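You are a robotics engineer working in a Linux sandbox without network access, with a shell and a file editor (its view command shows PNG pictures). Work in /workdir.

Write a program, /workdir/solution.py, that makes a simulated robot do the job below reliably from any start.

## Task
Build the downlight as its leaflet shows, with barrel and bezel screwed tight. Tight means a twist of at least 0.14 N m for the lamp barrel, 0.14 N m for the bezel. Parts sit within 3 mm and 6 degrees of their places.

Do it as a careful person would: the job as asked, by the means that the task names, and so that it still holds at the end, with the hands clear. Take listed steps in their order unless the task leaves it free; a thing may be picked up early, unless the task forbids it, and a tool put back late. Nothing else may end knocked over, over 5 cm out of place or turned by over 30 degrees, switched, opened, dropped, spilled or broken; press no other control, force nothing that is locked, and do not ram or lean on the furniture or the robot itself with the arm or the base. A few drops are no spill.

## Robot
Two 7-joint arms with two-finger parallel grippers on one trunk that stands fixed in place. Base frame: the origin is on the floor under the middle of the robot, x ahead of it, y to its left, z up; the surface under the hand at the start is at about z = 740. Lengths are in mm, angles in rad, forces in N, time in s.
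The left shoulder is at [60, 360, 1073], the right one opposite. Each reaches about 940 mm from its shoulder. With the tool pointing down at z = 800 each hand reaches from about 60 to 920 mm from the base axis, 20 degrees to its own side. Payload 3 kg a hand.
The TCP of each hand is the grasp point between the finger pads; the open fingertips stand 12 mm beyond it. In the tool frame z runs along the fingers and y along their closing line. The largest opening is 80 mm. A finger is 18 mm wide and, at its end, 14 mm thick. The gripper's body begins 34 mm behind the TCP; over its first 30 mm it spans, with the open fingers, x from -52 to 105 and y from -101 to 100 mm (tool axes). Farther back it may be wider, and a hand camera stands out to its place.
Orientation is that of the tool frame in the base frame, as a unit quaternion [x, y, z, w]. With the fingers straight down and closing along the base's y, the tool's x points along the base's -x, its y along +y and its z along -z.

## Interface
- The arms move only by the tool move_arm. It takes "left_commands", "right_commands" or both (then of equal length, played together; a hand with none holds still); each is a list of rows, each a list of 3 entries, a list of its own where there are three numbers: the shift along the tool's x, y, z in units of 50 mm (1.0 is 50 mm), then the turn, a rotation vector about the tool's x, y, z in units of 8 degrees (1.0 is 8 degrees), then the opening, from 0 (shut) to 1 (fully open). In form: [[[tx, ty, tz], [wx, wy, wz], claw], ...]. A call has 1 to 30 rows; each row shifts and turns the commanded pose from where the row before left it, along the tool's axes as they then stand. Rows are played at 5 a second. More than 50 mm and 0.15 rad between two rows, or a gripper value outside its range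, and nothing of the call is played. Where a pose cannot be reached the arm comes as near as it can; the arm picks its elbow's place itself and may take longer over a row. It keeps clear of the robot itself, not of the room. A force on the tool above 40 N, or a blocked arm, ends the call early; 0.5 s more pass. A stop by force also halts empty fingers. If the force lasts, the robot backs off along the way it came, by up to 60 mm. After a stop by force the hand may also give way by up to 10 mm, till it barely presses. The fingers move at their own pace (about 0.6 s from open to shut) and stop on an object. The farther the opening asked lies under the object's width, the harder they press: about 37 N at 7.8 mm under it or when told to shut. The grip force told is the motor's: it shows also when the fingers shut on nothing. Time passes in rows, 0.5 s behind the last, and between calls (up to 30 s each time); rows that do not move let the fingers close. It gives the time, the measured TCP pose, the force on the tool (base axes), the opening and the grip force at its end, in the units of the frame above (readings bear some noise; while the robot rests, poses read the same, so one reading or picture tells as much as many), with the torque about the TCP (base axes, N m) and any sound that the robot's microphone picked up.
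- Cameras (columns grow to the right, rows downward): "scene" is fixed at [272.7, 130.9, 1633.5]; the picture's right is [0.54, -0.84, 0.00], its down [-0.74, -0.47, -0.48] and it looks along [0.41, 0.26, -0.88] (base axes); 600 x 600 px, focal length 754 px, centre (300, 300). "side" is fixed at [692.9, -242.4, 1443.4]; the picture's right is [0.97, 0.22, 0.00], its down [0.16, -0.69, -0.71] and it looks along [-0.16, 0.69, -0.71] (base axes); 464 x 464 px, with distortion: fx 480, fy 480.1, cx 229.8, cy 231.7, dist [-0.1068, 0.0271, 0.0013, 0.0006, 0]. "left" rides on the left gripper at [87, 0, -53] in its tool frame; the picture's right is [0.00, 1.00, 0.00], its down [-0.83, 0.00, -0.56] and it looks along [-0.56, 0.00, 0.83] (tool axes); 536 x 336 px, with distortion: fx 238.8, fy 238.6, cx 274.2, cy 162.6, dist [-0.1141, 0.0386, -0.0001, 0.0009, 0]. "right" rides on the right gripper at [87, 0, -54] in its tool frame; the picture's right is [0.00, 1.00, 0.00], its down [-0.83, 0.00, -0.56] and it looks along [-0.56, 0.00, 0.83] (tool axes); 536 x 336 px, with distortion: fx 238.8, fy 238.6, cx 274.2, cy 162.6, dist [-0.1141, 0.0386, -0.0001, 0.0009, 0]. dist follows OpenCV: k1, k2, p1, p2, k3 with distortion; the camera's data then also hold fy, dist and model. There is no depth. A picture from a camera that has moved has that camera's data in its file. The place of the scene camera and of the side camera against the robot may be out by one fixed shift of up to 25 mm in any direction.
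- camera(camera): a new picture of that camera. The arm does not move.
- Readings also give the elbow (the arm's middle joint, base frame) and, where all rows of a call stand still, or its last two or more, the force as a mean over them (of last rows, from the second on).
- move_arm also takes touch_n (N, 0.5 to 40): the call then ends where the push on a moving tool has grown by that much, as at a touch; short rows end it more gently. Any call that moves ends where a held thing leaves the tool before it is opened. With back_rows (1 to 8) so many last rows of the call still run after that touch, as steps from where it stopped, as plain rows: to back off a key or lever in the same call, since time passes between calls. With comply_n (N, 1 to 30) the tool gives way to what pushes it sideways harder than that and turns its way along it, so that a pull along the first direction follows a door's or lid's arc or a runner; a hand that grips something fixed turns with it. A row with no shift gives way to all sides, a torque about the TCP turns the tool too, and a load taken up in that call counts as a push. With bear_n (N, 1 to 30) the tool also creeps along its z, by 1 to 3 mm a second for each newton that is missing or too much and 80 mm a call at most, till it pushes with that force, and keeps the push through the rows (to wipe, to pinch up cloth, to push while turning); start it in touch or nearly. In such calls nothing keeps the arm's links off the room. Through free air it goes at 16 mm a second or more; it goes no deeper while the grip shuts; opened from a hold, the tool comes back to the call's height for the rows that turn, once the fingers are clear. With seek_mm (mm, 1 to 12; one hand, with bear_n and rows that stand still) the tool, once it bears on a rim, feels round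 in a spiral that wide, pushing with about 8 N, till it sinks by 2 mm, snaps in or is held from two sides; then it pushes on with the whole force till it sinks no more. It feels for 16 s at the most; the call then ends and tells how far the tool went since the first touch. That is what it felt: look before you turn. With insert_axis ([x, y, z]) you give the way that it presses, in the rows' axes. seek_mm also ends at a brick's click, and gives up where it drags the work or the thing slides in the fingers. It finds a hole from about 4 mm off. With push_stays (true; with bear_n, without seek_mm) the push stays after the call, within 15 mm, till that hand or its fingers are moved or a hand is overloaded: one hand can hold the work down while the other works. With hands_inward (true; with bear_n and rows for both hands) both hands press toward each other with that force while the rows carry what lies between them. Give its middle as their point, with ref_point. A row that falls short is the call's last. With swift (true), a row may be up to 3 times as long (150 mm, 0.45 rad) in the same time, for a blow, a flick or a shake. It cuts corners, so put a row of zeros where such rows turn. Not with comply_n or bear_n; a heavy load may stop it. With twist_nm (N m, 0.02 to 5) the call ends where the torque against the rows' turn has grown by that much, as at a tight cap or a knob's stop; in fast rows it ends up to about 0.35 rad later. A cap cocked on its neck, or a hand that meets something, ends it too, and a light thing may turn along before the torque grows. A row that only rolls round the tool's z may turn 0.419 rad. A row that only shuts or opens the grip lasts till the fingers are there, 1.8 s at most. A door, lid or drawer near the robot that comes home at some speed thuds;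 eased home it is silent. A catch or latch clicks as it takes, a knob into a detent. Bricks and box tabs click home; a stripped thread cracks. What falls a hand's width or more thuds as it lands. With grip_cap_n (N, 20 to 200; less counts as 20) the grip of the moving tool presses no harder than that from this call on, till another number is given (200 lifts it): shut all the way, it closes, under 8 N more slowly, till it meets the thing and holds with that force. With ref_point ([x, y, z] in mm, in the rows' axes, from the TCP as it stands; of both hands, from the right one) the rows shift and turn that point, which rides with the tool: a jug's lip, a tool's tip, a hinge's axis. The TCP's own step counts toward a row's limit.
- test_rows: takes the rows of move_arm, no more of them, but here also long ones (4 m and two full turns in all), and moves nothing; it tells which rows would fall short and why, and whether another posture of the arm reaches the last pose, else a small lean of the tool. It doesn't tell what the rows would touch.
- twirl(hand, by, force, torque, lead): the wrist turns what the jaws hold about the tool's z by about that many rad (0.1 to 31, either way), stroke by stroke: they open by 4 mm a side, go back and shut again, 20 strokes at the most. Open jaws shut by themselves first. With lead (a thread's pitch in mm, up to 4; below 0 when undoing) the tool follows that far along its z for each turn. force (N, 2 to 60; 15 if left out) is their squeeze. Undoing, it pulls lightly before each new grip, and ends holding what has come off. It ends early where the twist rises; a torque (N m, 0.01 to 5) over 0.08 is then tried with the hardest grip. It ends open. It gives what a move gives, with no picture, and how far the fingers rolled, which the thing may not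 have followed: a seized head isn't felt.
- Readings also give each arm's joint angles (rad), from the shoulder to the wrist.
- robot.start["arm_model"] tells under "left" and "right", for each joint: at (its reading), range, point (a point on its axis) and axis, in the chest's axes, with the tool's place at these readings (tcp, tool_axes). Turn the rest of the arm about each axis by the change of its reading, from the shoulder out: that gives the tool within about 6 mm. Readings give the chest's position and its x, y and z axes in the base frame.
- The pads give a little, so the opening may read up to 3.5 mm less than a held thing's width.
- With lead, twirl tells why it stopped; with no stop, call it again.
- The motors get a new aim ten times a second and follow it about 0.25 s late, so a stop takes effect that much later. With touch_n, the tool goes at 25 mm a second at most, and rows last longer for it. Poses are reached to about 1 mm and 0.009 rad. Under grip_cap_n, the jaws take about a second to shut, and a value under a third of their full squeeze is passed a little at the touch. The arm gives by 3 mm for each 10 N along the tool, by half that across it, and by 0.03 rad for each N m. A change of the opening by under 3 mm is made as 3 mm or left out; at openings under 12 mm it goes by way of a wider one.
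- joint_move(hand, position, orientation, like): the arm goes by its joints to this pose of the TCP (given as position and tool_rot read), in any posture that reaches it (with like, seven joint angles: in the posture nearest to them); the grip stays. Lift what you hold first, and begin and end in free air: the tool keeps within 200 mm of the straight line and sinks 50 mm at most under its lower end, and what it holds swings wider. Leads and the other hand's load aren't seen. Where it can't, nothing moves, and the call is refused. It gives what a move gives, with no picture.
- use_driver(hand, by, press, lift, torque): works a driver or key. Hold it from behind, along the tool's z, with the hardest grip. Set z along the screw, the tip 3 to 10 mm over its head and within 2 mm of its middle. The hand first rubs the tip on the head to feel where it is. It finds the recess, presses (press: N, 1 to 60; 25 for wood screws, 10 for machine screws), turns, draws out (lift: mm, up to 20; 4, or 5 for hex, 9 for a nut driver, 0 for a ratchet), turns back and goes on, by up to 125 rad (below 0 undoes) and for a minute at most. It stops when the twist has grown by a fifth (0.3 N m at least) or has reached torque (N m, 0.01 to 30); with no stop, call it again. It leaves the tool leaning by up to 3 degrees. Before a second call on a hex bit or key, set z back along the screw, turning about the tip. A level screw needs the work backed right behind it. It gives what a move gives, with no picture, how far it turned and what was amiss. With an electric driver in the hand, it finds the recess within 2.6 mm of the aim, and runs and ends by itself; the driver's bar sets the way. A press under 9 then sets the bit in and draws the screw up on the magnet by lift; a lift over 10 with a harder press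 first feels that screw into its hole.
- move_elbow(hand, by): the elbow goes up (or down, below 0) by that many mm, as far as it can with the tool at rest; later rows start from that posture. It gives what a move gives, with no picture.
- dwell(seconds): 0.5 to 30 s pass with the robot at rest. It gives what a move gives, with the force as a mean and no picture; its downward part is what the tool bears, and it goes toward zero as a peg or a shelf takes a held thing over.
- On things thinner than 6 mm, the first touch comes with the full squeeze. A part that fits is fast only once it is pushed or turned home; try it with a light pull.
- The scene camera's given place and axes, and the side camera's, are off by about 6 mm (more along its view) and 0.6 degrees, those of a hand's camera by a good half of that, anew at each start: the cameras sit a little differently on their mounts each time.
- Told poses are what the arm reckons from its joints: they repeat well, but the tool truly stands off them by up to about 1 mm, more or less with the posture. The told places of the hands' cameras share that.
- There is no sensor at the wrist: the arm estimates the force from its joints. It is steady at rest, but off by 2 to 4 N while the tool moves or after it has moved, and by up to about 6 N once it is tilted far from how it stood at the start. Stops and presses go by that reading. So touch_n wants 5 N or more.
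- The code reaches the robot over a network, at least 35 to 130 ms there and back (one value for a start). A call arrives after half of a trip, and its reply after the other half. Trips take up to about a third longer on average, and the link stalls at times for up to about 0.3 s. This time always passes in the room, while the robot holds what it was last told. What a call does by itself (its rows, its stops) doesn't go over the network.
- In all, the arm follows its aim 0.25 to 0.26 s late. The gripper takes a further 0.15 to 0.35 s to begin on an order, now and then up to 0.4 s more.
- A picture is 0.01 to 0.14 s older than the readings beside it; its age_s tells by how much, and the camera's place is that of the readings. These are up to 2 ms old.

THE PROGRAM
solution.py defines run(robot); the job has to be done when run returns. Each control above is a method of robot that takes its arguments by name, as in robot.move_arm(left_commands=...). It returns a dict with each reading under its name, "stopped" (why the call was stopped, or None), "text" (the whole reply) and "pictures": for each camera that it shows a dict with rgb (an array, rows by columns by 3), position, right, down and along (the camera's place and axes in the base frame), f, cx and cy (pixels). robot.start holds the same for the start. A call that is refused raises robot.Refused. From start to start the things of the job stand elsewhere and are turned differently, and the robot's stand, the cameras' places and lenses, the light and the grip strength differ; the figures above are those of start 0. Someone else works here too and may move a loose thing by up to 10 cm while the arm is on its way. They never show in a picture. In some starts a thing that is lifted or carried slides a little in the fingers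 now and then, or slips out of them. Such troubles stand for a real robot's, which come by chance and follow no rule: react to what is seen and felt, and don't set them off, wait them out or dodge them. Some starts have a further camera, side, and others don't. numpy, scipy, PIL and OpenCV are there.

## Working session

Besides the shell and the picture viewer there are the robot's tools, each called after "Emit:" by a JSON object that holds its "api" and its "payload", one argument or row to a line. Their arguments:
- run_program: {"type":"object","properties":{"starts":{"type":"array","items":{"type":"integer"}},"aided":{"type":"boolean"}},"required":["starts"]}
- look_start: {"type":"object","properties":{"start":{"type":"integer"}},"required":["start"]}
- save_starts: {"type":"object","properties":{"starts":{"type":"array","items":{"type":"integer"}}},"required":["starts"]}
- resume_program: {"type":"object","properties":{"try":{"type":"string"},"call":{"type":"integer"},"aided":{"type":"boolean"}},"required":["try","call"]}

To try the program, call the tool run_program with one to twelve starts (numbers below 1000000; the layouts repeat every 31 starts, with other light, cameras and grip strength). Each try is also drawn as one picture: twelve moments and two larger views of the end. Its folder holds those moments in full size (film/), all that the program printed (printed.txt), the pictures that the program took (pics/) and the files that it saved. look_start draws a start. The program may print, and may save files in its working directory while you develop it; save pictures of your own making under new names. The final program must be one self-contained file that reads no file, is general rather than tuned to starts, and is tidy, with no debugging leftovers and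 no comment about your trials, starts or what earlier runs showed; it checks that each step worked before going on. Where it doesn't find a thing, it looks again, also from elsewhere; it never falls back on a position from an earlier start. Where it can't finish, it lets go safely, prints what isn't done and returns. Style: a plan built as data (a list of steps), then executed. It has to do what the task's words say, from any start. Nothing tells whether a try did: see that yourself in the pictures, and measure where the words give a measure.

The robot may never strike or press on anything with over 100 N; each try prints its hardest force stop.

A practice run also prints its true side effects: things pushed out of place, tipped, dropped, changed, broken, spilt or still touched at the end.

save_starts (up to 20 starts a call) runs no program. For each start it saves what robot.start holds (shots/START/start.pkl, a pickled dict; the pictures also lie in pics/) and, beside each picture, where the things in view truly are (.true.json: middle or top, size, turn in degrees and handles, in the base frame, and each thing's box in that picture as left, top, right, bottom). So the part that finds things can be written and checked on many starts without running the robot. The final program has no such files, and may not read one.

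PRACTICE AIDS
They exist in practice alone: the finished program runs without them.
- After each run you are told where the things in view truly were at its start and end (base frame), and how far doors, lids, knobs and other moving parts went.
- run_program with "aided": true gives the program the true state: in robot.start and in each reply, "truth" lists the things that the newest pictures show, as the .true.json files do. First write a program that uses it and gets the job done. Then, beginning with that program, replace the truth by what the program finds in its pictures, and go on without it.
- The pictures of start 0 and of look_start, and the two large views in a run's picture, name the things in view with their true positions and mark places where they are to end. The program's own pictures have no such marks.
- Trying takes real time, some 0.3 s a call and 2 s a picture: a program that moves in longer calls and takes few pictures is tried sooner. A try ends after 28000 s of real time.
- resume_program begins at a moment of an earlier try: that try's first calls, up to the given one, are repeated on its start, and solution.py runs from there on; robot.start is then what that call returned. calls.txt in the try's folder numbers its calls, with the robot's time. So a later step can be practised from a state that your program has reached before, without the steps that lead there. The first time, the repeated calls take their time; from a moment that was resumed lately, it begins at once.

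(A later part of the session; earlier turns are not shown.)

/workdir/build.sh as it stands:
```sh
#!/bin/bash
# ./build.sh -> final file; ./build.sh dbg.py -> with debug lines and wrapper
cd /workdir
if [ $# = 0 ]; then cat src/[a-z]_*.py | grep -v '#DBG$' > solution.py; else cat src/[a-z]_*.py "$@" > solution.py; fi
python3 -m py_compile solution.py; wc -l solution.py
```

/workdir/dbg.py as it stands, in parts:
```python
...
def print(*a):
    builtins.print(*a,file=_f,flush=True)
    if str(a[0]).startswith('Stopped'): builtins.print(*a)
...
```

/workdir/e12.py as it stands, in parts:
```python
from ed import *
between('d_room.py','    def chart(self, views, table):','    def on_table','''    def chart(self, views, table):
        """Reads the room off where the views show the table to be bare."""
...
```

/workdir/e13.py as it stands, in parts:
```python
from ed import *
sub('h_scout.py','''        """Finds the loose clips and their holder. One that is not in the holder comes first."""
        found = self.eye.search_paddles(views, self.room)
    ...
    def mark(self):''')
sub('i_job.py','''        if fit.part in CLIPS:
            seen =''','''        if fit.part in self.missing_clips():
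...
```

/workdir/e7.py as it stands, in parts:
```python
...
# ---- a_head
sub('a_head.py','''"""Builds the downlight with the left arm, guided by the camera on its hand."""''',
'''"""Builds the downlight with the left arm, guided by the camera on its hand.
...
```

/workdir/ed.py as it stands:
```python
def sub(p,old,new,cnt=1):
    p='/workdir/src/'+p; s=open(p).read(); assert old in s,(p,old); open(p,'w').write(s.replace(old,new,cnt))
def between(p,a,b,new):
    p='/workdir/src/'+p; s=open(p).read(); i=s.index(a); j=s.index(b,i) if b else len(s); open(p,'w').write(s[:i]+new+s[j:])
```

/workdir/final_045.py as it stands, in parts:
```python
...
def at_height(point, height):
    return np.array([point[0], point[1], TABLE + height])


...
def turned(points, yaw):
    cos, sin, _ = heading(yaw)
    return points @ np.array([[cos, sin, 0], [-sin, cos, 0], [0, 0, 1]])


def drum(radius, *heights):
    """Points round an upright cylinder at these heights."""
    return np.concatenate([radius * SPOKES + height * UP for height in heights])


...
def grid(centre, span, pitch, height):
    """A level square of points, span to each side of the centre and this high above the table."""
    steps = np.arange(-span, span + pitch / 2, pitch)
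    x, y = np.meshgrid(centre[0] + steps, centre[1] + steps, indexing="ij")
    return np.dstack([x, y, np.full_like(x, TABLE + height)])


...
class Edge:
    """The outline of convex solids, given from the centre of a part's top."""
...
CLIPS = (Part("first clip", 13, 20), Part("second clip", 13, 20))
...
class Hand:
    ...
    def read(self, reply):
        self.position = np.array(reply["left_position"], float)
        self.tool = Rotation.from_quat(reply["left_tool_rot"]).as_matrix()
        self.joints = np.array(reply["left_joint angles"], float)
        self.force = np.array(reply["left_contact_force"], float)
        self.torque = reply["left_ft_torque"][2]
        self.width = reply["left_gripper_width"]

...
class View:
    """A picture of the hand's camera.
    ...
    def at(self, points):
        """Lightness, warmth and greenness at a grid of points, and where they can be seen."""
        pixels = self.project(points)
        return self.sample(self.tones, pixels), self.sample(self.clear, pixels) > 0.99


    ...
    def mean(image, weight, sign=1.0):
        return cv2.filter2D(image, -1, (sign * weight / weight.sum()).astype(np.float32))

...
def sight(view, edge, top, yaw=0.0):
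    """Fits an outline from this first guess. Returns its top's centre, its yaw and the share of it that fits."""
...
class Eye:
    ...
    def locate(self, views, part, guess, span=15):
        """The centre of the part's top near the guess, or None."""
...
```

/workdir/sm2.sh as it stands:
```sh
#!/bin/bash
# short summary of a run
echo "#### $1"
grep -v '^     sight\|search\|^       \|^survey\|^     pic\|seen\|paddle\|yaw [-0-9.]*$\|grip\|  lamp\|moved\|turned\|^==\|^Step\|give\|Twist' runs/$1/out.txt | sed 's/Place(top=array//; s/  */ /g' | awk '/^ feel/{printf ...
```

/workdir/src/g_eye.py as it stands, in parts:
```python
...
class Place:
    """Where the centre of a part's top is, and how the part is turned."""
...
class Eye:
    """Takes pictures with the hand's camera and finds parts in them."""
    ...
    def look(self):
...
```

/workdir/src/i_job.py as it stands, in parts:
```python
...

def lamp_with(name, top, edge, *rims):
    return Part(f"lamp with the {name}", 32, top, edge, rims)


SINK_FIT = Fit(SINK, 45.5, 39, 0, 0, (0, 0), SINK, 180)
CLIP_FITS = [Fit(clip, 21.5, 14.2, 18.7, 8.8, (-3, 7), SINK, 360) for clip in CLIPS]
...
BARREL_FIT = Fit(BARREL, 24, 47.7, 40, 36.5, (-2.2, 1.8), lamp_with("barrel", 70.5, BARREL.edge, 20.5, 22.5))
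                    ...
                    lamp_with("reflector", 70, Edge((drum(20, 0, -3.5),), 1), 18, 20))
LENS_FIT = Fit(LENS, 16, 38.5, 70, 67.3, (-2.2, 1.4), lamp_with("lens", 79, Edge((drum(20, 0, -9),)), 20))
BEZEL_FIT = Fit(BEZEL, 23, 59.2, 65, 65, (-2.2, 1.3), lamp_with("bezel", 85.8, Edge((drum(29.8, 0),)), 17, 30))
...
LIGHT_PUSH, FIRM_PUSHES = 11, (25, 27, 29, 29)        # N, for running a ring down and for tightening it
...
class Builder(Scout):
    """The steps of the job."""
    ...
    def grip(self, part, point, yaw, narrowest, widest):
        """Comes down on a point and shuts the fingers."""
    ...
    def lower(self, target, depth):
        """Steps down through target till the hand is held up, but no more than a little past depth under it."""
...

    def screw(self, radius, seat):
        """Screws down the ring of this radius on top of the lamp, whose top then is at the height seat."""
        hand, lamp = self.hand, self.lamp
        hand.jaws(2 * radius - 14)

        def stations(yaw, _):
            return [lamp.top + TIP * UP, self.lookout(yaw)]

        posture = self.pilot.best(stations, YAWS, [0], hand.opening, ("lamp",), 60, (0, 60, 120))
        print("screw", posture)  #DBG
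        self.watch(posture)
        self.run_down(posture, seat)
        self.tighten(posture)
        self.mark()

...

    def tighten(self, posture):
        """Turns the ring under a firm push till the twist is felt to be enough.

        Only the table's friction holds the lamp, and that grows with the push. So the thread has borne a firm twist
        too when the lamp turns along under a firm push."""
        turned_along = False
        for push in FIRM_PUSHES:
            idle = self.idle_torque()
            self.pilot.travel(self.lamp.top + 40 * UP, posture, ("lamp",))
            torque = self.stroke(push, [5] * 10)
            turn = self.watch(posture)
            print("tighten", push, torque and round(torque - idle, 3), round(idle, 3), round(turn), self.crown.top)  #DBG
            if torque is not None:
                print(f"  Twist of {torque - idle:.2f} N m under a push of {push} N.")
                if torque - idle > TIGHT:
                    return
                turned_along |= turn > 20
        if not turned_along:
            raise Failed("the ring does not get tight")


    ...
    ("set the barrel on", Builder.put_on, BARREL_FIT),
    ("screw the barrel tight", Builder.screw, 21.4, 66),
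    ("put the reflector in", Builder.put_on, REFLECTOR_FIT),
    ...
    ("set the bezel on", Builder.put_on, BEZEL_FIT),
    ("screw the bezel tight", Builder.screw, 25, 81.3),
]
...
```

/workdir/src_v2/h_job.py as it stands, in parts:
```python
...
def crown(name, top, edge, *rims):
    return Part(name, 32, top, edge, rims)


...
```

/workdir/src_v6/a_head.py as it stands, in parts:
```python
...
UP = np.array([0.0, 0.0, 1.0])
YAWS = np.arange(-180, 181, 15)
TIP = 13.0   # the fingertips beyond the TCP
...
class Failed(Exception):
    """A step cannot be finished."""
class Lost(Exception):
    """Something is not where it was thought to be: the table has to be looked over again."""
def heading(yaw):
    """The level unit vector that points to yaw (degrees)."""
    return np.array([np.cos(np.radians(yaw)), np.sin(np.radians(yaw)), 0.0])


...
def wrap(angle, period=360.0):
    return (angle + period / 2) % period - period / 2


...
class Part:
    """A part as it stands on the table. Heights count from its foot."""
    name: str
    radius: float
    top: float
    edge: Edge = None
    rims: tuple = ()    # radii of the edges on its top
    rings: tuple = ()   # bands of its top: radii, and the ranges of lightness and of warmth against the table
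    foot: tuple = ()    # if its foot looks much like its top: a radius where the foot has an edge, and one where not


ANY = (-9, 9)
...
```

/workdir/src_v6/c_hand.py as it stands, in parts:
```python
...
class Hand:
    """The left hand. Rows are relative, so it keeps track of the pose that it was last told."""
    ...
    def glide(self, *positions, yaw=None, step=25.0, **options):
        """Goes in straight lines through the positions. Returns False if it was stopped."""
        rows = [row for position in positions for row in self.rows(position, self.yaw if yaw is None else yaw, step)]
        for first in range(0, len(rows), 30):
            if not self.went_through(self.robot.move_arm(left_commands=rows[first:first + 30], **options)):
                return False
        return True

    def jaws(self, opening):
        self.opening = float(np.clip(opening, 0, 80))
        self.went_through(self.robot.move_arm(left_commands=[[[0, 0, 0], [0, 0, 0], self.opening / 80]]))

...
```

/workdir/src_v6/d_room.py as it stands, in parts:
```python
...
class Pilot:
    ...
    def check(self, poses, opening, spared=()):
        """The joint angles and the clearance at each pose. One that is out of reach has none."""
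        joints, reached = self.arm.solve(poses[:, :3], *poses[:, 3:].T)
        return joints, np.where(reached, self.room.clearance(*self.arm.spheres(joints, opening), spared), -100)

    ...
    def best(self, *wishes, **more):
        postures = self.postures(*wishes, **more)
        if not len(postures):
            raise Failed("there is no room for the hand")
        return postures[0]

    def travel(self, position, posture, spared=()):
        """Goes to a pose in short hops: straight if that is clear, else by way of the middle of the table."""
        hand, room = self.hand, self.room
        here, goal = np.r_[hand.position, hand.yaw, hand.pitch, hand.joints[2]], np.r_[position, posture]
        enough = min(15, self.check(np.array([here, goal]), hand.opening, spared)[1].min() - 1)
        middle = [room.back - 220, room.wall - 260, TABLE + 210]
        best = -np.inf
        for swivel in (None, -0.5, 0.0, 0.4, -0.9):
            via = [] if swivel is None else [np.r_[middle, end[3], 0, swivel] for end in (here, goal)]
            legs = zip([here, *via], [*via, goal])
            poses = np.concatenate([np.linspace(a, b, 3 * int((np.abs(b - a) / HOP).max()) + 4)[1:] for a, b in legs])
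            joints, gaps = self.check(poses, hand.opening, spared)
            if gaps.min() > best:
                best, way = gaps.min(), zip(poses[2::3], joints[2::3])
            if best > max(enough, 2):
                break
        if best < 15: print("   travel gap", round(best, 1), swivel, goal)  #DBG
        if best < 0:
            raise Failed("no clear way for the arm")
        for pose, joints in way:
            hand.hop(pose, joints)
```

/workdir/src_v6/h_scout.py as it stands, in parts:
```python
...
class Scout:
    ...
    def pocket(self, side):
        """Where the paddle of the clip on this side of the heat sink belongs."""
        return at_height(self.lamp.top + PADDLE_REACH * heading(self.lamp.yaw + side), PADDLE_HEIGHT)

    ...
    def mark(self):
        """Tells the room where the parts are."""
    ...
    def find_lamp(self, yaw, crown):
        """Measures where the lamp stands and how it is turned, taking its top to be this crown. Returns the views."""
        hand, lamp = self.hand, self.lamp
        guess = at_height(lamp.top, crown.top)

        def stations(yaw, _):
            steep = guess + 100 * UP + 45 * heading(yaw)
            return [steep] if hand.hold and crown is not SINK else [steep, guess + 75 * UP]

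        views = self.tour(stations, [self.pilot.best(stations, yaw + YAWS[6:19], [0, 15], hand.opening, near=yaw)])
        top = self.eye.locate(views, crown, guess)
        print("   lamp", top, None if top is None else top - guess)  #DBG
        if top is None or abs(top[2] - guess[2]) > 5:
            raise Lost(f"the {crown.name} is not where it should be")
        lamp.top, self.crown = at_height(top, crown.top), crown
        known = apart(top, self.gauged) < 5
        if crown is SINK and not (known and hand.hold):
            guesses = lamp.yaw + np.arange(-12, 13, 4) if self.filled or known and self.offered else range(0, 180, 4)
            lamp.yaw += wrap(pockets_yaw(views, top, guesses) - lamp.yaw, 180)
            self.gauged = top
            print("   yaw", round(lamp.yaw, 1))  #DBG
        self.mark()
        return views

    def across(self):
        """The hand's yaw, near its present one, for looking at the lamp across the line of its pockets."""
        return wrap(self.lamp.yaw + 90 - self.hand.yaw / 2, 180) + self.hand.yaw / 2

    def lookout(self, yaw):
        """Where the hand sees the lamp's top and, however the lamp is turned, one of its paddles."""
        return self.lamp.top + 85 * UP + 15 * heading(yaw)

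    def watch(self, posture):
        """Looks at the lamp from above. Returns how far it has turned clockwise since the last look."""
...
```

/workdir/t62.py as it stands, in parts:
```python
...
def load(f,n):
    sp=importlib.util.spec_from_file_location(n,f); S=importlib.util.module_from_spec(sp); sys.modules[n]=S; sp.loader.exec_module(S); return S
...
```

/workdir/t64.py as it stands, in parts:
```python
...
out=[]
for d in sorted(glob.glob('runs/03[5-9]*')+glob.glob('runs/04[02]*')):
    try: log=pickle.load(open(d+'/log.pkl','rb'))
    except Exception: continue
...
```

View /workdir/pics/aim.png

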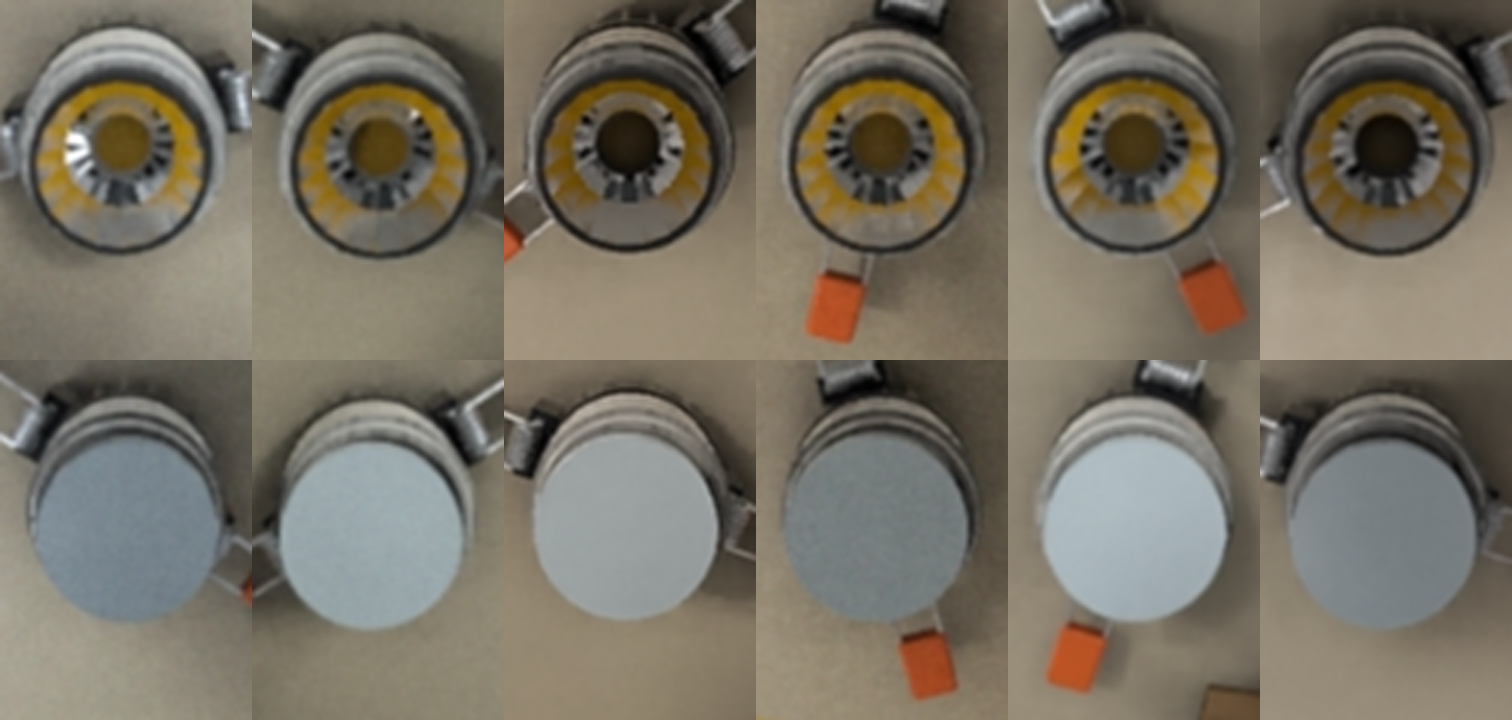

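```bash
cd /workdir && cat > t65.py <<'EOF'
import sys,glob,pickle,cv2,numpy as np,importlib.util
sp=importlib.util.spec_from_file_location('S','final_045.py'); S=importlib.util.module_from_spec(sp); sys.modules['S']=S; sp.loader.exec_module(S)
np.set_printoptions(suppress=True,precision=2,linewidth=200)
out=pickle.load(open('aim.pkl','rb'))
def mk(o):
    p=dict(o['e']['pic']); p['rgb']=cv2.imdecode(p['rgb'],1); v=S.View(p,None,60,o['mount']); v.place-=o['shift']
    from scipy.spatial.transform import Rotation as R
    t=R.from_quat(o['e']['rot']).as_matrix(); yaw=np.degrees(np.arctan2(-t[0,1],t[1,1]))
    return v,yaw
for part,fit in (('reflector',S.BARREL_FIT),('lens',S.REFLECTOR_FIT),('bezel',S.LENS_FIT)):
    O=[o for o in out if o['part']==part]; c=fit.crown; h=66 if part=='reflector' else c.top
    base=[];alt={}
    for o in O:
        v,yaw=mk(o); T=o['T']
        tr=S.at_height(np.mean([T[n]['centre'] for n in('lamp barrel','heat sink') if n in T],0),h)
        top,_,sh=S.sight(v,c.edge,tr); base.append([*S.turned(top-tr,-yaw)[:2],sh])
        for r in (23.8,):
          for hi in (45,56):
            for con in (0,-1):
              for sl in (0.05,0.5):
                e=S.Edge((S.drum(r,32-h,hi-h),),con,np.r_[S.drum(23,58-h),S.drum(22,0)],(9,9,9,sl))
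                t2,_,sh=S.sight(v,e,top); alt.setdefault((r,hi,con,sl),[]).append([*S.turned(t2-tr,-yaw)[:2],sh])
    base=np.array(base); print(part,'crown',base.mean(0),base.std(0),np.hypot(*base[:,:2].T).max().round(2))
    for k,a in alt.items():
        a=np.array(a); print('  ',k,a.mean(0),a.std(0),np.hypot(*(a-a.mean(0))[:,:2].T).max().round(2),a[:,2].min().round(2))
EOF
python3 t65.py
```

```text
reflector crown [0.27 0.08 0.97] [0.42 0.47 0.02] 1.21
   (23.8, 45, 0, 0.05) [-0.19  0.05  0.93] [0.42 0.48 0.06] 1.28 0.81
   (23.8, 45, 0, 0.5) [0.46 0.04 0.97] [0.42 0.51 0.04] 1.44 0.87
   (23.8, 45, -1, 0.05) [-0.22  0.05  0.93] [0.4  0.48 0.05] 1.28 0.81
   (23.8, 45, -1, 0.5) [0.46 0.04 0.97] [0.42 0.51 0.04] 1.44 0.89
   (23.8, 56, 0, 0.05) [-0.14  0.04  0.83] [0.44 0.53 0.04] 1.32 0.76
   (23.8, 56, 0, 0.5) [0.26 0.04 0.86] [0.48 0.51 0.07] 1.43 0.76
   (23.8, 56, -1, 0.05) [-0.11  0.04  0.82] [0.46 0.52 0.06] 1.32 0.67
   (23.8, 56, -1, 0.5) [0.26 0.04 0.85] [0.48 0.51 0.08] 1.43 0.7
lens crown [ 0.12 -0.12  0.85] [0.45 0.51 0.13] 1.19
   (23.8, 45, 0, 0.05) [-0.19 -0.06  0.89] [0.5  0.42 0.07] 1.33 0.75
   (23.8, 45, 0, 0.5) [ 0.52 -0.03  0.94] [0.51 0.43 0.05] 1.16 0.82
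   (23.8, 45, -1, 0.05) [-0.16 -0.06  0.9 ] [0.5  0.42 0.07] 1.28 0.73
   (23.8, 45, -1, 0.5) [ 0.54 -0.03  0.94] [0.53 0.42 0.05] 1.15 0.78
   (23.8, 56, 0, 0.05) [-0.23 -0.04  0.8 ] [0.47 0.39 0.08] 1.29 0.69
   (23.8, 56, 0, 0.5) [ 0.32 -0.02  0.85] [0.52 0.41 0.09] 1.18 0.72
   (23.8, 56, -1, 0.05) [-0.23 -0.04  0.8 ] [0.47 0.4  0.08] 1.33 0.69
   (23.8, 56, -1, 0.5) [ 0.32 -0.02  0.85] [0.52 0.41 0.09] 1.25 0.72
bezel crown [ 0.52 -0.29  0.94] [0.91 0.77 0.06] 2.87
   (23.8, 45, 0, 0.05) [-0.27  0.03  0.89] [0.57 0.45 0.06] 1.42 0.76
   (23.8, 45, 0, 0.5) [0.46 0.04 0.96] [0.6  0.46 0.03] 1.22 0.89
   (23.8, 45, -1, 0.05) [-0.27  0.02  0.89] [0.57 0.46 0.06] 1.42 0.76
   (23.8, 45, -1, 0.5) [0.49 0.04 0.96] [0.6  0.47 0.04] 1.25 0.85
   (23.8, 56, 0, 0.05) [-0.27  0.02  0.85] [0.57 0.46 0.05] 1.45 0.78
   (23.8, 56, 0, 0.5) [0.2  0.08 0.87] [0.78 0.4  0.08] 2.11 0.66
   (23.8, 56, -1, 0.05) [-0.27  0.03  0.83] [0.57 0.46 0.07] 1.45 0.7
   (23.8, 56, -1, 0.5) [0.31 0.04 0.87] [0.61 0.46 0.08] 1.32 0.73
```

```bash
cd /workdir && cat > exp_stuck.py <<'EOF'


def run(robot):
    b = Builder.__new__(Builder)
    b.hand = hand = Hand(robot)
    hand.opening = 0
    b.eye, b.creep = Eye(hand), np.zeros(3)
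    yaw = hand.yaw
    T = {}

    def peek():
        b.eye.look()
        old = dict(T)
        T.update({t["name"]: t for t in _log[-1]["truth"]})
        return old

    def truth(say):
        hand.glide(at_height(T["heat sink"]["centre"], 170) + 15 * heading(yaw), yaw=yaw)
        old = peek()
        off = np.subtract(T["bezel"]["centre"], T["heat sink"]["centre"])
        turn = [wrap(T[n]["yaw"] - old[n]["yaw"]) for n in ("heat sink", "bezel")]
        builtins.print(say, "%d,%d,%d" % tuple(off), f't{T["bezel"]["tilt"]}', "%d/%d" % tuple(turn), end=" | ")
        return np.hypot(*off[:2]) < 1.2 and T["bezel"]["tilt"] == 0

    def stroke(push, turns):
        b.lamp = Place(at_height(T["bezel"]["centre"], b.crown.top))
        hand.glide(b.lamp.top + 60 * UP, yaw=yaw + min(0, sum(turns)))
        b.stroke(push, turns)
        return truth(f"[{push}/{sum(turns)}] {b.crown.top:.1f}")

    def take_off():
        for k in range(6):
            hand.jaws(78)
            c = np.array(T["bezel"]["centre"], float)
            hand.glide(c + 60 * UP, yaw=yaw - 60)
            hand.glide(c + 12.5 * UP - (hand.position - hand.aim))
            hand.jaws(0)
            z = hand.aim.copy()
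            hand.glide(z + 0.8 * UP, yaw=yaw + 60)
            hand.glide(z + 20 * UP, yaw=yaw + 60, step=5)
            peek()
            if T["heat sink"]["centre"][2] < 766:
                hand.glide(z + 30 * UP, yaw=yaw)
                return True
            hand.glide(z, step=5)
        builtins.print("not off")

    peek()
    for n, (d, m) in enumerate([(135, 2.2), (0, 2.2), (90, 2.4), (180, 2.4), (270, 2.4), (45, 2.6), (225, 2.6), (315, 2.6), (0, 2.8), (90, 3), (180, 2), (270, 2)]):
        builtins.print("\n", d, m, end=": ")
        peek()
        target = at_height(T["heat sink"]["centre"], 88) + m * heading(d)
        hand.glide(target + 10 * UP)
        b.lower(target, 0)
        builtins.print("short %.1f" % (hand.position[2] - target[2]), end=" ")
        hand.jaws(72)
        hand.glide(hand.aim + 40 * UP)
        hand.jaws(36)
        b.crown = BEZEL_FIT.crown
        if not truth("set") and not stroke(11, [30] * 4):
            for k in range(5):
                if stroke(6, [-30] * 4): break
        if not take_off(): break
EOF
./build.sh exp_stuck.py dbg.py
```

```text
1780 solution.py
```

Emit:
{"api": "resume_program", "payload": {
  "try": "046_start130",
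  "call": 532,
  "aided": true
}}

```text
start 130: the program ran to its end; ended at 700 s after 88 calls; force stops 0; side effects: dl bezel is still touched; picture: runs/050_start130/film.png
truly, at the start (base frame, mm): heat sink middle [659.0, 207.0, 763.0], turned 32.0 degrees; led module middle [583.0, 387.0, 744.0], turned -53.0 degrees; spring clip middle [807.0, 320.0, 754.0], turned -120.0 degrees; spring clip middle [845.0, 386.0, 754.0], turned 60.0 degrees; reflector middle [642.0, 67.0, 750.0], turned 177.0 degrees; frosted lens middle [835.0, 81.0, 746.0], turned -151.0 degrees; lamp barrel middle [707.0, 332.0, 757.0], turned -127.0 degrees; bezel middle [788.0, 164.0, 750.0], turned 170.0 degrees; blue plug middle [588.0, -22.0, 746.0], turned 90.0 degrees; red plug middle [640.0, -22.0, 746.0], turned 90.0 degrees; green plug middle [692.0, -22.0, 746.0], turned 90.0 degrees
truly, at the end (base frame, mm): heat sink middle [678.0, 377.0, 766.0], turned 89.0 degrees; spring clip middle [627.0, 214.0, 747.0], turned -14.0 degrees; spring clip middle [626.0, 401.0, 749.0], turned 5.0 degrees; reflector middle [640.0, 378.0, 768.0], turned -84.0 degrees; frosted lens middle [623.0, 378.0, 767.0], turned -64.0 degrees; lamp barrel middle [652.0, 378.0, 768.0], turned -89.0 degrees; bezel middle [626.0, 378.0, 770.0], turned -82.0 degrees; clip holder middle [827.0, 354.0, 748.0], turned -120.0 degrees; red plug middle [640.0, -22.0, 746.0], turned 90.0 degrees; blue plug middle [588.0, -22.0, 746.0], turned 90.0 degrees; green plug middle [692.0, -22.0, 746.0], turned 90.0 degrees; yellow plug middle [744.0, -22.0, 746.0], turned 90.0 degrees; downlight leaflet middle [1021.0, 229.0, 873.0], turned -91.0 degrees

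 135 2.2: short 1.0 set 0,0,52 t0 0/-1 | 
 0 2.2: short 3.7 set 0,0,52 t0 1/1 | not off
```

```bash
cd /workdir && grep -v '^     pic' runs/047_start130/out.txt | head -30
cat > exp_stuck.py <<'EOF'


def run(robot):
    b = Builder.__new__(Builder)
    b.hand = hand = Hand(robot)
    hand.opening = hand.width
    b.eye, b.creep = Eye(hand), np.zeros(3)
    yaw = hand.yaw
    T = {}

    def peek():
        b.eye.look()
        old = dict(T)
        T.update({t["name"]: t for t in _log[-1]["truth"]})
        return old

    def truth(say):
        hand.glide(at_height(T["heat sink"]["centre"], 170) + 15 * heading(yaw), yaw=yaw)
        old = peek()
        off = np.subtract(T["bezel"]["centre"], T["heat sink"]["centre"])
        turn = [wrap(T[n]["yaw"] - old[n]["yaw"]) for n in ("heat sink", "bezel")]
        builtins.print(say, "%d,%d,%d" % tuple(off), f't{T["bezel"]["tilt"]}', "%d/%d" % tuple(turn), end=" | ")
        return np.hypot(*off[:2]) < 1.2 and T["bezel"]["tilt"] == 0

    def stroke(push, turns):
        b.lamp = Place(at_height(T["bezel"]["centre"], b.crown.top))
        hand.glide(b.lamp.top + 60 * UP, yaw=yaw + min(0, sum(turns)))
        b.stroke(push, turns)
        return truth(f"[{push}/{sum(turns)}] {b.crown.top:.1f}")

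    peek()
    b.crown = BEZEL_FIT.crown
    for k in range(5):
        if stroke(6, [-30] * 4): break
    stroke(11, [30] * 4)
EOF
./build.sh exp_stuck.py dbg.py
```

```text
       0 3.3 [ 0.6 -0.4  0.7] [-0.8 -0.8  7.9] 0.01
       0 4.0 [ 0.5 -0.5  0.6] [-0.6  0.8  9.9] 0.01
       30 4.1 [ 2.1 -0.8  0.7] [ 2.2 -0.6  8.6] -0.06
       30 4.6 [ 0.7 -1.4  0.8] [ 2.2 -1.4  9.9] 0.11
       30 4.6 [-0.1 -0.4  0.8] [ 2.  -1.   9.4] 0.09
       30 4.9 [-0.2  0.1  0.8] [-0.8 -1.9  9.4] 0.2
   give 5.7
       0 3.3 [-1.  -0.2 -0.3] [-0.5 -1.6  5.2] 0.04
       0 4.6 [-0.8 -0.1 -0.3] [-1.1 -1.1  7.2] 0.04
       30 5.3 [-0.9  0.3 -0.4] [-1.2 -1.   9.3] 0.09
       30 5.3 [-0.5  1.5 -0.3] [-2.4  0.1  9.6] -0.07
       30 5.3 [ 0.1  0.2 -0.4] [-0.2 -0.7  8.8] 0.14
       30 5.5 [ 0.   0.6 -0.4] [-1.2 -1.2  9.5] 0.0
   give 5.1
       0 1.8 [-0.4 -0.1 -0.3] [ 0.4 -0.2  2.8] -0.01
       0 2.9 [-0.8  0.1 -1.7] [ 0.6 -0.3  2.7] -0.02
       -30 4.1 [-0.6  0.5 -1.7] [1.5 0.  4.8] -0.27
       -30 4.6 [-0.7  0.6 -1.7] [ 0.1 -0.4  4.7] -0.15
       -30 5.2 [ 0.5 -0.2 -1.6] [0.2 0.9 6.3] 0.04
       -30 5.3 [-0.4  0.3 -1.7] [-0.2  0.3  7.2] -0.04
   give 3.6
       0 1.8 [ 0.6 -0.7 -0.1] [0.3 1.  4.1] 0.12
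       0 2.6 [ 0.6 -0.7 -0.1] [0.2 1.1 4.1] 0.1
       30 3.4 [ 1.1 -0.6 -0.2] [1.3 0.2 5. ] 0.03
       30 3.9 [ 1.  -0.7 -0.4] [-0.8  1.1  5.1] 0.03
       30 4.4 [ 0.4 -0.6 -0.5] [ 1.  -2.5  8.1] 0.1
       30 3.9 [ 0.1 -0.3 -0.6] [ 1.9 -0.9  4.5] -0.07
   give 3.3
       0 3.3 [-0.7 -0.1 -0.5] [1.3 1.3 3.9] -0.03
       0 5.3 [-0.8  0.  -0.5] [3.1 0.5 6.8] -0.03
1752 solution.py
```

Emit:
{"api": "resume_program", "payload": {
  "try": "046_start130",
  "call": 548,
  "aided": true
}}

```text
start 130: the program ran to its end; ended at 595 s after 21 calls; force stops 1, the hardest at 40 N; side effects: none; picture: runs/051_start130/film.png
truly, at the start (base frame, mm): heat sink middle [659.0, 207.0, 763.0], turned 32.0 degrees; led module middle [583.0, 387.0, 744.0], turned -53.0 degrees; spring clip middle [807.0, 320.0, 754.0], turned -120.0 degrees; spring clip middle [845.0, 386.0, 754.0], turned 60.0 degrees; reflector middle [642.0, 67.0, 750.0], turned 177.0 degrees; frosted lens middle [835.0, 81.0, 746.0], turned -151.0 degrees; lamp barrel middle [707.0, 332.0, 757.0], turned -127.0 degrees; bezel middle [788.0, 164.0, 750.0], turned 170.0 degrees; blue plug middle [588.0, -22.0, 746.0], turned 90.0 degrees; red plug middle [640.0, -22.0, 746.0], turned 90.0 degrees; green plug middle [692.0, -22.0, 746.0], turned 90.0 degrees
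truly, at the end (base frame, mm): heat sink middle [659.0, 223.0, 763.0], turned -62.0 degrees; spring clip middle [681.0, 182.0, 762.0], turned -62.0 degrees; spring clip middle [637.0, 264.0, 762.0], turned 118.0 degrees; frosted lens middle [659.0, 224.0, 813.0], turned -154.0 degrees; lamp barrel middle [659.0, 223.0, 789.0], turned 138.0 degrees; bezel middle [659.0, 223.0, 815.0], turned 69.0 degrees; clip holder middle [827.0, 354.0, 748.0], turned -120.0 degrees; red plug middle [640.0, -22.0, 746.0], turned 90.0 degrees; green plug middle [692.0, -22.0, 746.0], turned 90.0 degrees; blue plug middle [588.0, -22.0, 746.0], turned 90.0 degrees; yellow plug middle [744.0, -22.0, 746.0], turned 90.0 degrees; downlight leaflet middle [1021.0, 229.0, 873.0], turned -91.0 degrees
[6/-120] 85.8 0,0,52 t0 1/10 | [11/120] 84.9 0,0,52 t0 -4/-119 |
```

Emit:
{"api": "resume_program", "payload": {
  "try": "046_start130",
  "call": 561,
  "aided": true
}}

```text
start 130: the program ran to its end; ended at 673 s after 73 calls; force stops 0; side effects: none; picture: runs/052_start130/film.png
truly, at the start (base frame, mm): heat sink middle [659.0, 207.0, 763.0], turned 32.0 degrees; led module middle [583.0, 387.0, 744.0], turned -53.0 degrees; spring clip middle [807.0, 320.0, 754.0], turned -120.0 degrees; spring clip middle [845.0, 386.0, 754.0], turned 60.0 degrees; reflector middle [642.0, 67.0, 750.0], turned 177.0 degrees; frosted lens middle [835.0, 81.0, 746.0], turned -151.0 degrees; lamp barrel middle [707.0, 332.0, 757.0], turned -127.0 degrees; bezel middle [788.0, 164.0, 750.0], turned 170.0 degrees; blue plug middle [588.0, -22.0, 746.0], turned 90.0 degrees; red plug middle [640.0, -22.0, 746.0], turned 90.0 degrees; green plug middle [692.0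, -22.0, 746.0], turned 90.0 degrees
truly, at the end (base frame, mm): heat sink middle [673.0, 256.0, 763.0], turned 12.0 degrees; spring clip middle [718.0, 265.0, 762.0], turned 12.0 degrees; spring clip middle [627.0, 246.0, 762.0], turned -168.0 degrees; frosted lens middle [671.0, 256.0, 813.0], turned -67.0 degrees; lamp barrel middle [673.0, 256.0, 789.0], turned -149.0 degrees; bezel middle [668.0, 256.0, 816.0], turned -2.0 degrees; clip holder middle [827.0, 354.0, 748.0], turned -120.0 degrees; green plug middle [692.0, -22.0, 746.0], turned 90.0 degrees; red plug middle [640.0, -22.0, 746.0], turned 90.0 degrees; yellow plug middle [744.0, -22.0, 746.0], turned 90.0 degrees; blue plug middle [588.0, -22.0, 746.0], turned 90.0 degrees; downlight leaflet middle [1021.0, 229.0, 873.0], turned -91.0 degrees
[6/-120] 86.9 -3,3,54 t1 49/73 | [6/-120] 86.9 -5,1,52 t9 46/62 | [6/-120] 86.8 -4,1,53 t2 47/65 | [6/-120] 87.0 -1,-3,53 t3 56/87 | [6/-120] 86.9 1,-4,53 t1 28/75 | [11/120] 86.8 -5,0,53 t7 -92/-99 |
```

Emit:
{"api": "resume_program", "payload": {
  "try": "046_start130",
  "call": 626,
  "aided": true
}}

```text
start 130: the program ran to its end; ended at 749 s after 73 calls; force stops 0; side effects: none; picture: runs/053_start130/film.png
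truly, at the start (base frame, mm): heat sink middle [659.0, 207.0, 763.0], turned 32.0 degrees; led module middle [583.0, 387.0, 744.0], turned -53.0 degrees; spring clip middle [807.0, 320.0, 754.0], turned -120.0 degrees; spring clip middle [845.0, 386.0, 754.0], turned 60.0 degrees; reflector middle [642.0, 67.0, 750.0], turned 177.0 degrees; frosted lens middle [835.0, 81.0, 746.0], turned -151.0 degrees; lamp barrel middle [707.0, 332.0, 757.0], turned -127.0 degrees; bezel middle [788.0, 164.0, 750.0], turned 170.0 degrees; blue plug middle [588.0, -22.0, 746.0], turned 90.0 degrees; red plug middle [640.0, -22.0, 746.0], turned 90.0 degrees; green plug middle [692.0, -22.0, 746.0], turned 90.0 degrees
truly, at the end (base frame, mm): heat sink middle [648.0, 248.0, 763.0], turned 73.0 degrees; spring clip middle [662.0, 292.0, 762.0], turned 73.0 degrees; spring clip middle [635.0, 203.0, 762.0], turned -107.0 degrees; frosted lens middle [647.0, 248.0, 813.0], turned -22.0 degrees; lamp barrel middle [648.0, 248.0, 789.0], turned -87.0 degrees; bezel middle [648.0, 248.0, 815.0], turned -141.0 degrees; clip holder middle [827.0, 354.0, 748.0], turned -120.0 degrees; red plug middle [640.0, -22.0, 746.0], turned 90.0 degrees; green plug middle [692.0, -22.0, 746.0], turned 90.0 degrees; blue plug middle [588.0, -22.0, 746.0], turned 90.0 degrees; yellow plug middle [744.0, -22.0, 746.0], turned 90.0 degrees; downlight leaflet middle [1021.0, 229.0, 873.0], turned -91.0 degrees
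[6/-120] 86.5 4,-1,53 t1 43/75 | [6/-120] 86.8 1,3,53 t3 80/97 | [6/-120] 87.0 -3,2,54 t1 48/88 | [6/-120] 86.5 -2,-2,53 t2 64/74 | [6/-120] 85.5 0,0,52 t0 40/51 | [11/120] 84.9 0,0,52 t0 0/-119 |
```

```bash
cd /workdir && cat > t66.py <<'EOF'
import sys,glob,pickle,cv2,numpy as np,importlib.util
sp=importlib.util.spec_from_file_location('S','final_045.py'); S=importlib.util.module_from_spec(sp); sys.modules['S']=S; sp.loader.exec_module(S)
from scipy.spatial.transform import Rotation as R
np.set_printoptions(suppress=True,precision=2,linewidth=200)
res={'pad':[],'foot':[],'top':[]};miss=0
for d in sorted(glob.glob('runs/037*')+glob.glob('runs/04[02]*')):
    log=pickle.load(open(d+'/log.pkl','rb')); txt=open(d+'/out.txt').read().split('\n')
    pics=[];n=0
    for l in txt:
        if l.startswith('mount'):
            p=l.replace(']','[').split('['); mount=np.array(p[1].split(),float); shift=np.array(p[3].split(),float)
        if l.startswith('     pic'): pics.append(int(l.split()[1]))
        if l.startswith('Step 12'):
            def mk(e):
                p=dict(e['pic']); p['rgb']=cv2.imdecode(p['rgb'],1); v=S.View(p,None,e['opening'],mount); v.place-=shift; return v
            eye=S.Eye(None); v0=mk(log[0]); t,s=v0.at(S.grid((580,320),100,4,0)); eye.table=np.median(t[s],0)
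            E=[log[i] for i in pics[-2:]]; V=[mk(e) for e in E]; T={t['name']:t for t in E[1]['truth']}
            t=R.from_quat(E[1]['rot']).as_matrix(); yaw=np.degrees(np.arctan2(-t[0,1],t[1,1]))
            tr=S.at_height(np.mean([T[n]['centre'] for n in('lamp barrel','heat sink','bezel') if n in T],0),85.8)
            P=[eye.locate(V,S.CLIPS[0],S.at_height(tr+55.4*S.heading(T['heat sink']['yaw']+s),28),12) for s in(0,180)]
            top=eye.locate(V,S.BEZEL_FIT.crown,tr); res['top'].append(S.turned(top-tr,-yaw)[:2])
            if any(p is None for p in P): miss+=1
            else: res['pad'].append(np.r_[S.turned(np.mean(P,0)-tr,-yaw)[:2],S.turned(np.mean(P,0)-top,-yaw)[:2]])
            e=S.Edge((S.drum(23.8,32-85.8,45-85.8),),-1,np.r_[S.drum(23,58-85.8),S.drum(30.5,0,-4),S.drum(26,-21)],(9,9,9,.15))
            t2,_,sh=S.sight(V[1],e,tr); res['foot'].append(np.r_[S.turned(t2-tr,-yaw)[:2],S.turned(t2-top,-yaw)[:2],sh])
print('miss',miss)
for k,a in res.items(): a=np.array(a); print(k,len(a),a.mean(0),a.std(0),np.abs(a).max(0))
EOF
python3 t66.py
```

```text
miss 0
pad 12 [-0.11  0.19  0.23  0.11] [0.49 0.74 0.64 0.56] [1.22 1.7  2.26 1.89]
foot 12 [0.34 0.24 0.68 0.16 0.98] [0.7  0.77 0.79 0.64 0.04] [1.55 1.58 2.58 2.23 1.  ]
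top 12 [-0.34  0.08] [0.58 0.65] [1.83 1.32]
```

```bash
cd /workdir && python3 - <<'EOF'
from ed import *
sub('a_head.py', '''    foot: tuple = ()    # if its foot looks much like its top: a radius where the foot has an edge, and one where not
''', '''    foot: tuple = ()    # if its foot looks much like its top: a radius where the foot has an edge, and one where not
    axis: Edge = None   # an outline that tells its axis better than its top does
''')
sub('i_job.py', '''def lamp_with(name, top, edge, *rims):
    return Part(f"lamp with the {name}", 32, top, edge, rims)


''', '''def lamp_with(name, top, edge, *rims, axis=None):
    return Part(f"lamp with the {name}", 32, top, edge, rims, axis=axis)


# The barrel's foot as it shows under the lens, which has some play.
UNDER_LENS = Edge((drum(23.8, -34, -47),), -1, np.r_[drum(22, 0), drum(23, -21)], (9, 9, 9, 0.15))
''')
sub('i_job.py', '''lamp_with("lens", 79, Edge((drum(20, 0, -9),)), 20))''', '''lamp_with("lens", 79, Edge((drum(20, 0, -9),)), 20, axis=UNDER_LENS))''')
sub('h_scout.py', '''        lamp.top, self.crown = at_height(top, crown.top), crown
''', '''        lamp.top, self.crown = at_height(top, crown.top), crown
        if crown.axis:
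            middle, _, share = sight(views[0], crown.axis, lamp.top)
            print("   axis", middle - lamp.top, round(share, 2))  #DBG
            lamp.top = middle if share > 0.6 else lamp.top
''')
between('i_job.py', '    def screw(self, radius, seat):', '    def tighten(self', '''    def screw(self, fit, radius, seat):
        """Screws down the ring on top of the lamp, pressing on it at this radius, till its top is at the height seat."""
        hand, lamp = self.hand, self.lamp
        hand.jaws(2 * radius - 14)

        def stations(yaw, _):
            return [lamp.top + TIP * UP, self.lookout(yaw)]

        posture = self.pilot.best(stations, YAWS, [0], hand.opening, ("lamp",), 60, (0, 60, 120))
        print("screw", posture)  #DBG
        self.watch(posture)
        self.run_down(fit, posture, seat)
        self.tighten(posture)
        self.mark()

    def run_down(self, fit, posture, seat):
        """Turns the ring under a light push till it is down and the lamp turns along.

        If the lamp turns along before that, the ring is not in its thread."""
        for _ in range(25):
            self.stroke(LIGHT_PUSH, [30] * (4 if self.crown.top > seat + 0.8 else 2))
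            print("stroke", round(self.crown.top, 2))  #DBG
            if self.watch(posture) > 25:
                if self.crown.top < seat + 2:
                    return
                self.centre(fit, posture)
        raise Failed(f"the {fit.part.name} does not screw down")

    def centre(self, fit, posture):
        """Nudges a ring to the middle between the paddles by shutting the jaws on it there, in two directions."""
        hand, opening = self.hand, self.hand.opening
        print(f"  Centring the {fit.part.name}.")
        self.mark()
        views = self.find_lamp(self.across(), self.crown)
        ends = [self.eye.locate(views, CLIPS[0], self.pocket(side)) for side in (0, 180)]
        if any(end is None for end in ends):
            raise Lost("a clip is not to be seen")
        middle = at_height(np.mean(ends, 0), self.crown.top - fit.part.top + fit.grip)
        print("   off", self.lamp.top - middle)  #DBG
        hand.jaws(80)
        self.pilot.travel(middle + 40 * UP, posture, ("lamp",))
        for turn in (0, 90):
            self.grip(fit.part, middle, posture[0] - turn, fit.width - 3, fit.width + 3)
            hand.jaws(80)
        hand.glide(middle + 40 * UP)
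        hand.jaws(opening)
        self.watch(posture)

''')
sub('i_job.py', 'Builder.screw, 21.4, 66', 'Builder.screw, BARREL_FIT, 21.4, 66')
sub('i_job.py', 'Builder.screw, 25, 81.3', 'Builder.screw, BEZEL_FIT, 25, 81.3')
sub('d_room.py', '''        if best < 0:
''', '''        if best < 0: print("   NO WAY", here, goal, self.check(np.array([here, goal]), hand.opening, spared), gaps)  #DBG
        if best < 0:
''')
EOF
awk 'length>120' src/*.py | grep -v DBG; ./build.sh dbg.py
```

```text
LENS_FIT = Fit(LENS, 16, 38.5, 70, 67.3, (-2.2, 1.4), lamp_with("lens", 79, Edge((drum(20, 0, -9),)), 20, axis=UNDER_LENS))
        """Screws down the ring on top of the lamp, pressing on it at this radius, till its top is at the height seat."""
1749 solution.py
```

Emit:
{"api": "run_program", "payload": {
  "starts": [124],
  "aided": true
}}

```text
start 124: the program ran to its end; ended at 1030 s after 987 calls; force stops 0; side effects: none; picture: runs/054_start124/film.png
truly, at the start (base frame, mm): heat sink middle [665.0, 473.0, 763.0], turned 162.0 degrees; led module middle [472.0, 288.0, 744.0], turned 71.0 degrees; spring clip middle [652.0, 325.0, 754.0], turned -87.0 degrees; spring clip middle [649.0, 402.0, 754.0], turned 93.0 degrees; reflector middle [666.0, 232.0, 750.0], turned 140.0 degrees; frosted lens middle [565.0, 97.0, 746.0], turned -16.0 degrees; lamp barrel middle [508.0, 489.0, 757.0], turned 157.0 degrees; bezel middle [575.0, 291.0, 750.0], turned 90.0 degrees; blue plug middle [388.0, -22.0, 746.0], turned 90.0 degrees; red plug middle [440.0, -22.0, 746.0], turned 90.0 degrees; green plug middle [492.0, -22.0, 746.0], turned 90.0 degrees; yellow plug middle [544.0, -22.0, 746.0], turned 90.0 degrees; clip holder middle [651.0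, 363.0, 748.0], turned -87.0 degrees
truly, at the end (base frame, mm): heat sink middle [440.0, 355.0, 763.0], turned 175.0 degrees; led module middle [440.0, 355.0, 784.0], turned 173.0 degrees; spring clip middle [394.0, 359.0, 762.0], turned 175.0 degrees; spring clip middle [486.0, 351.0, 762.0], turned -5.0 degrees; reflector middle [440.0, 355.0, 800.0], turned -13.0 degrees; frosted lens middle [440.0, 355.0, 813.0], turned -170.0 degrees; lamp barrel middle [440.0, 355.0, 789.0], turned -81.0 degrees; bezel middle [440.0, 355.0, 811.0], turned -65.0 degrees; clip holder middle [650.0, 363.0, 748.0], turned -88.0 degrees; downlight leaflet middle [832.0, 265.0, 873.0], turned -91.0 degrees; red plug middle [440.0, -22.0, 746.0], turned 90.0 degrees; green plug middle [492.0, -22.0, 746.0], turned 90.0 degrees; brown mailer left inner wall middle [493.0, -577.0, 741.0], turned to 0.0 degrees (shut 90.0, open 0.0); blue plug middle [388.0, -22.0, 746.0], turned 90.0 degrees; socket lid middle [672.0, -555.0, 794.0], turned to -0.0 degrees (shut 0.0, open 115.0); yellow plug middle [544.0, -22.0, 746.0], turned 90.0 degrees
truly, parts that move: socket lid turns from 0 (shut) to 115 (open) degrees: -0 at the start, -0 to -0 on the way, -0 at the end; brown mailer left inner wall turns from 90 (shut) to 0 (open) degrees: 0 at the start, 0 to 0 on the way, 0 at the end
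```

```bash
cd /workdir && ./sm2.sh 054_start124 | cut -c1-420; grep '^put\|axis' runs/054_start124/out.txt | cut -c1-200; python3 - <<'EOF'
import json,glob,numpy as np
from scipy.spatial.transform import Rotation as R
F=sorted(glob.glob('runs/046_start124/pics/*_left.json'),key=lambda f:int(f.split('/')[-1].split('_')[0]))
A=np.array([[0.0, -0.83, -0.56], [1.0, 0.0, 0.0], [0.0, -0.56, 0.83]])
for f in F[-5:]:
    p=json.load(open(f)); ax=np.array([p[k] for k in('right','down','along')]).T; t=ax@A.T
    yaw=np.degrees(np.arctan2(-t[0,1],t[1,1])); h=np.array([np.cos(np.radians(yaw)),np.sin(np.radians(yaw)),0])
    print(f[-14:],(np.array(p['position'])-t@[87,0,-53]).round(),round(yaw),round(np.degrees(np.arctan2(t[:,2]@h,-t[2,2]))))
EOF
```

```text
#### 054_start124
room 544.0 734.8333333333333 328.0
mount LED module [-0.33 -2.24 0.15 0.27 -0.65 0.33] [ 0.51 0.5 -0.31] 6 [0.57 0.27 0.13 0.49 0.3 0.06]
site [-74.0, -74.0, -74.0, -74.0, -74.0, -74.0] (array([434.83, 374. , 780. ]), 60) 20.0

take heat sink [90. 0. -0.5] 
take first clip [-86. 0. -0.5] put {0.0,0.0:0.1}
take second clip [-88. 0. -0.5] put {0.0,0.0:9.6}{-0.9,0.0:9.9}{0.9,0.0:9.9}{-1.8,0.0:-4.1}{1.8,0.0:9.7}{0.0,-0.9:9.9}{0.0,0.9:9.8}{-0.9,-0.9:-5.2}{-0.9,0.9:-5.5}{0.9,-0.9:-5.5}lay down [429.83 179. 740. ] [60. 0. -0.5]
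 Looking again: the second clip does not go on as it is held.
 lies [432.78 181.12 747.3 ] [2.66 3.65 2.54 2.75 3.2 ] (-120, Lie(height=7.7, tilt=16, roll=0))
examined second clip ([432.78, 181.12, 747.3 ]), yaw=-120, lie=Lie(height=7.7, tilt=16, roll=0))

take second clip [60. 0. -0.5] put {0.0,0.0:10.7}{-0.9,0.0:9.8}{0.9,0.0:10.0}{-1.8,0.0:9.6}{1.8,0.0:-0.3}
take LED module [-30. 0. -0.5] put {0.0,0.0:-0.1}
take barrel [90. 20. -0.5]  Looking again: the barrel is not between the fingers.

take barrel [ 0. 0. -0.5] put {0.0,0.0:-0.2}
screw [60. 0. -0.5] 69.4 68.8 68.4 68.0 67.5 66.6 66.6 66.5 66.1 65.8 65.7 65.6 65.2 T25:0.208/41 
take reflector [-15. 0. -0.5] put {0.0,0.0:-0.3}
take lens [ 0. 0. -0.5] put {0.0,0.0:-0.4} axis [-0.51 -0.18 0. ] 0.86

take bezel [ 0. 0. -0.5]  axis [-0.08 0.12 0. ] 0.98
put {0.0,0.0:-0.6}
screw [60. 0. -0.5] 84.6 84.1 83.3 83.0 82.3 82.2 81.6 81.6 81.1 80.9 80.7 80.6 80.4 T25:0.275/42 The downlight is built.

put first clip 0 [59.34  0.   -0.5 ] [  0.32   0.   -21.3 ] Place(top=array([434.84, 373.6 , 780.  ]), yaw=59.340828599414806, lie=Lie(height=20, tilt=0, roll=0))
put second clip 180 [58.41  0.   -0.5 ] [  0.12   0.   -21.2 ] Place(top=array([435.73, 373.95, 780.  ]), yaw=58.411305031649846, lie=Lie(height=20, tilt=0, roll=0))
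put second clip 180 [ 57.81 -16.    -0.5 ] [ -1.54  -0.   -25.28] Place(top=array([438.  , 377.36, 780.  ]), yaw=57.81486954584116, lie=Lie(height=20, tilt=0, roll=0))
put LED module 0 [-44.41   0.    -0.5 ] [  0.57  -0.   -13.7 ] Place(top=array([437.34, 376.47, 780.  ]), yaw=56.55860724450092, lie=Lie(height=20, tilt=0, roll=0))
put barrel 0 [ 0.   0.  -0.5] [ -0.47  -0.   -24.2 ] Place(top=array([436.67, 376.27, 787.5 ]), yaw=57.19676744929012, lie=Lie(height=20, tilt=0, roll=0))
put reflector 0 [-15.    0.   -0.5] [  0.34   0.   -26.1 ] Place(top=array([437.15, 377.73, 805.1 ]), yaw=-31.657218935688533, lie=Lie(height=20, tilt=0, roll=0))
put lens 0 [ 0.   0.  -0.5] [  0.16  -0.   -16.4 ] Place(top=array([435.86, 377.72, 810.  ]), yaw=-31.657218935688533, lie=Lie(height=20, tilt=0, roll=0))
   axis [-0.51 -0.18  0.  ] 0.86
   axis [-0.08  0.12  0.  ] 0.98
put bezel 0 [ 0.   0.  -0.1] [ -0.14   0.   -23.  ] Place(top=array([436.22, 377.77, 819.  ]), yaw=-31.657218935688533, lie=Lie(height=20, tilt=0, roll=0))
/533_left.json [435. 375. 863.] -33 0
/538_left.json [507. 491. 880.] 90 20
/540_left.json [506. 491. 854.] 90 20
/546_left.json [507. 491. 767.] 90 20
/551_left.json [474. 397. 889.] 30 0
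```

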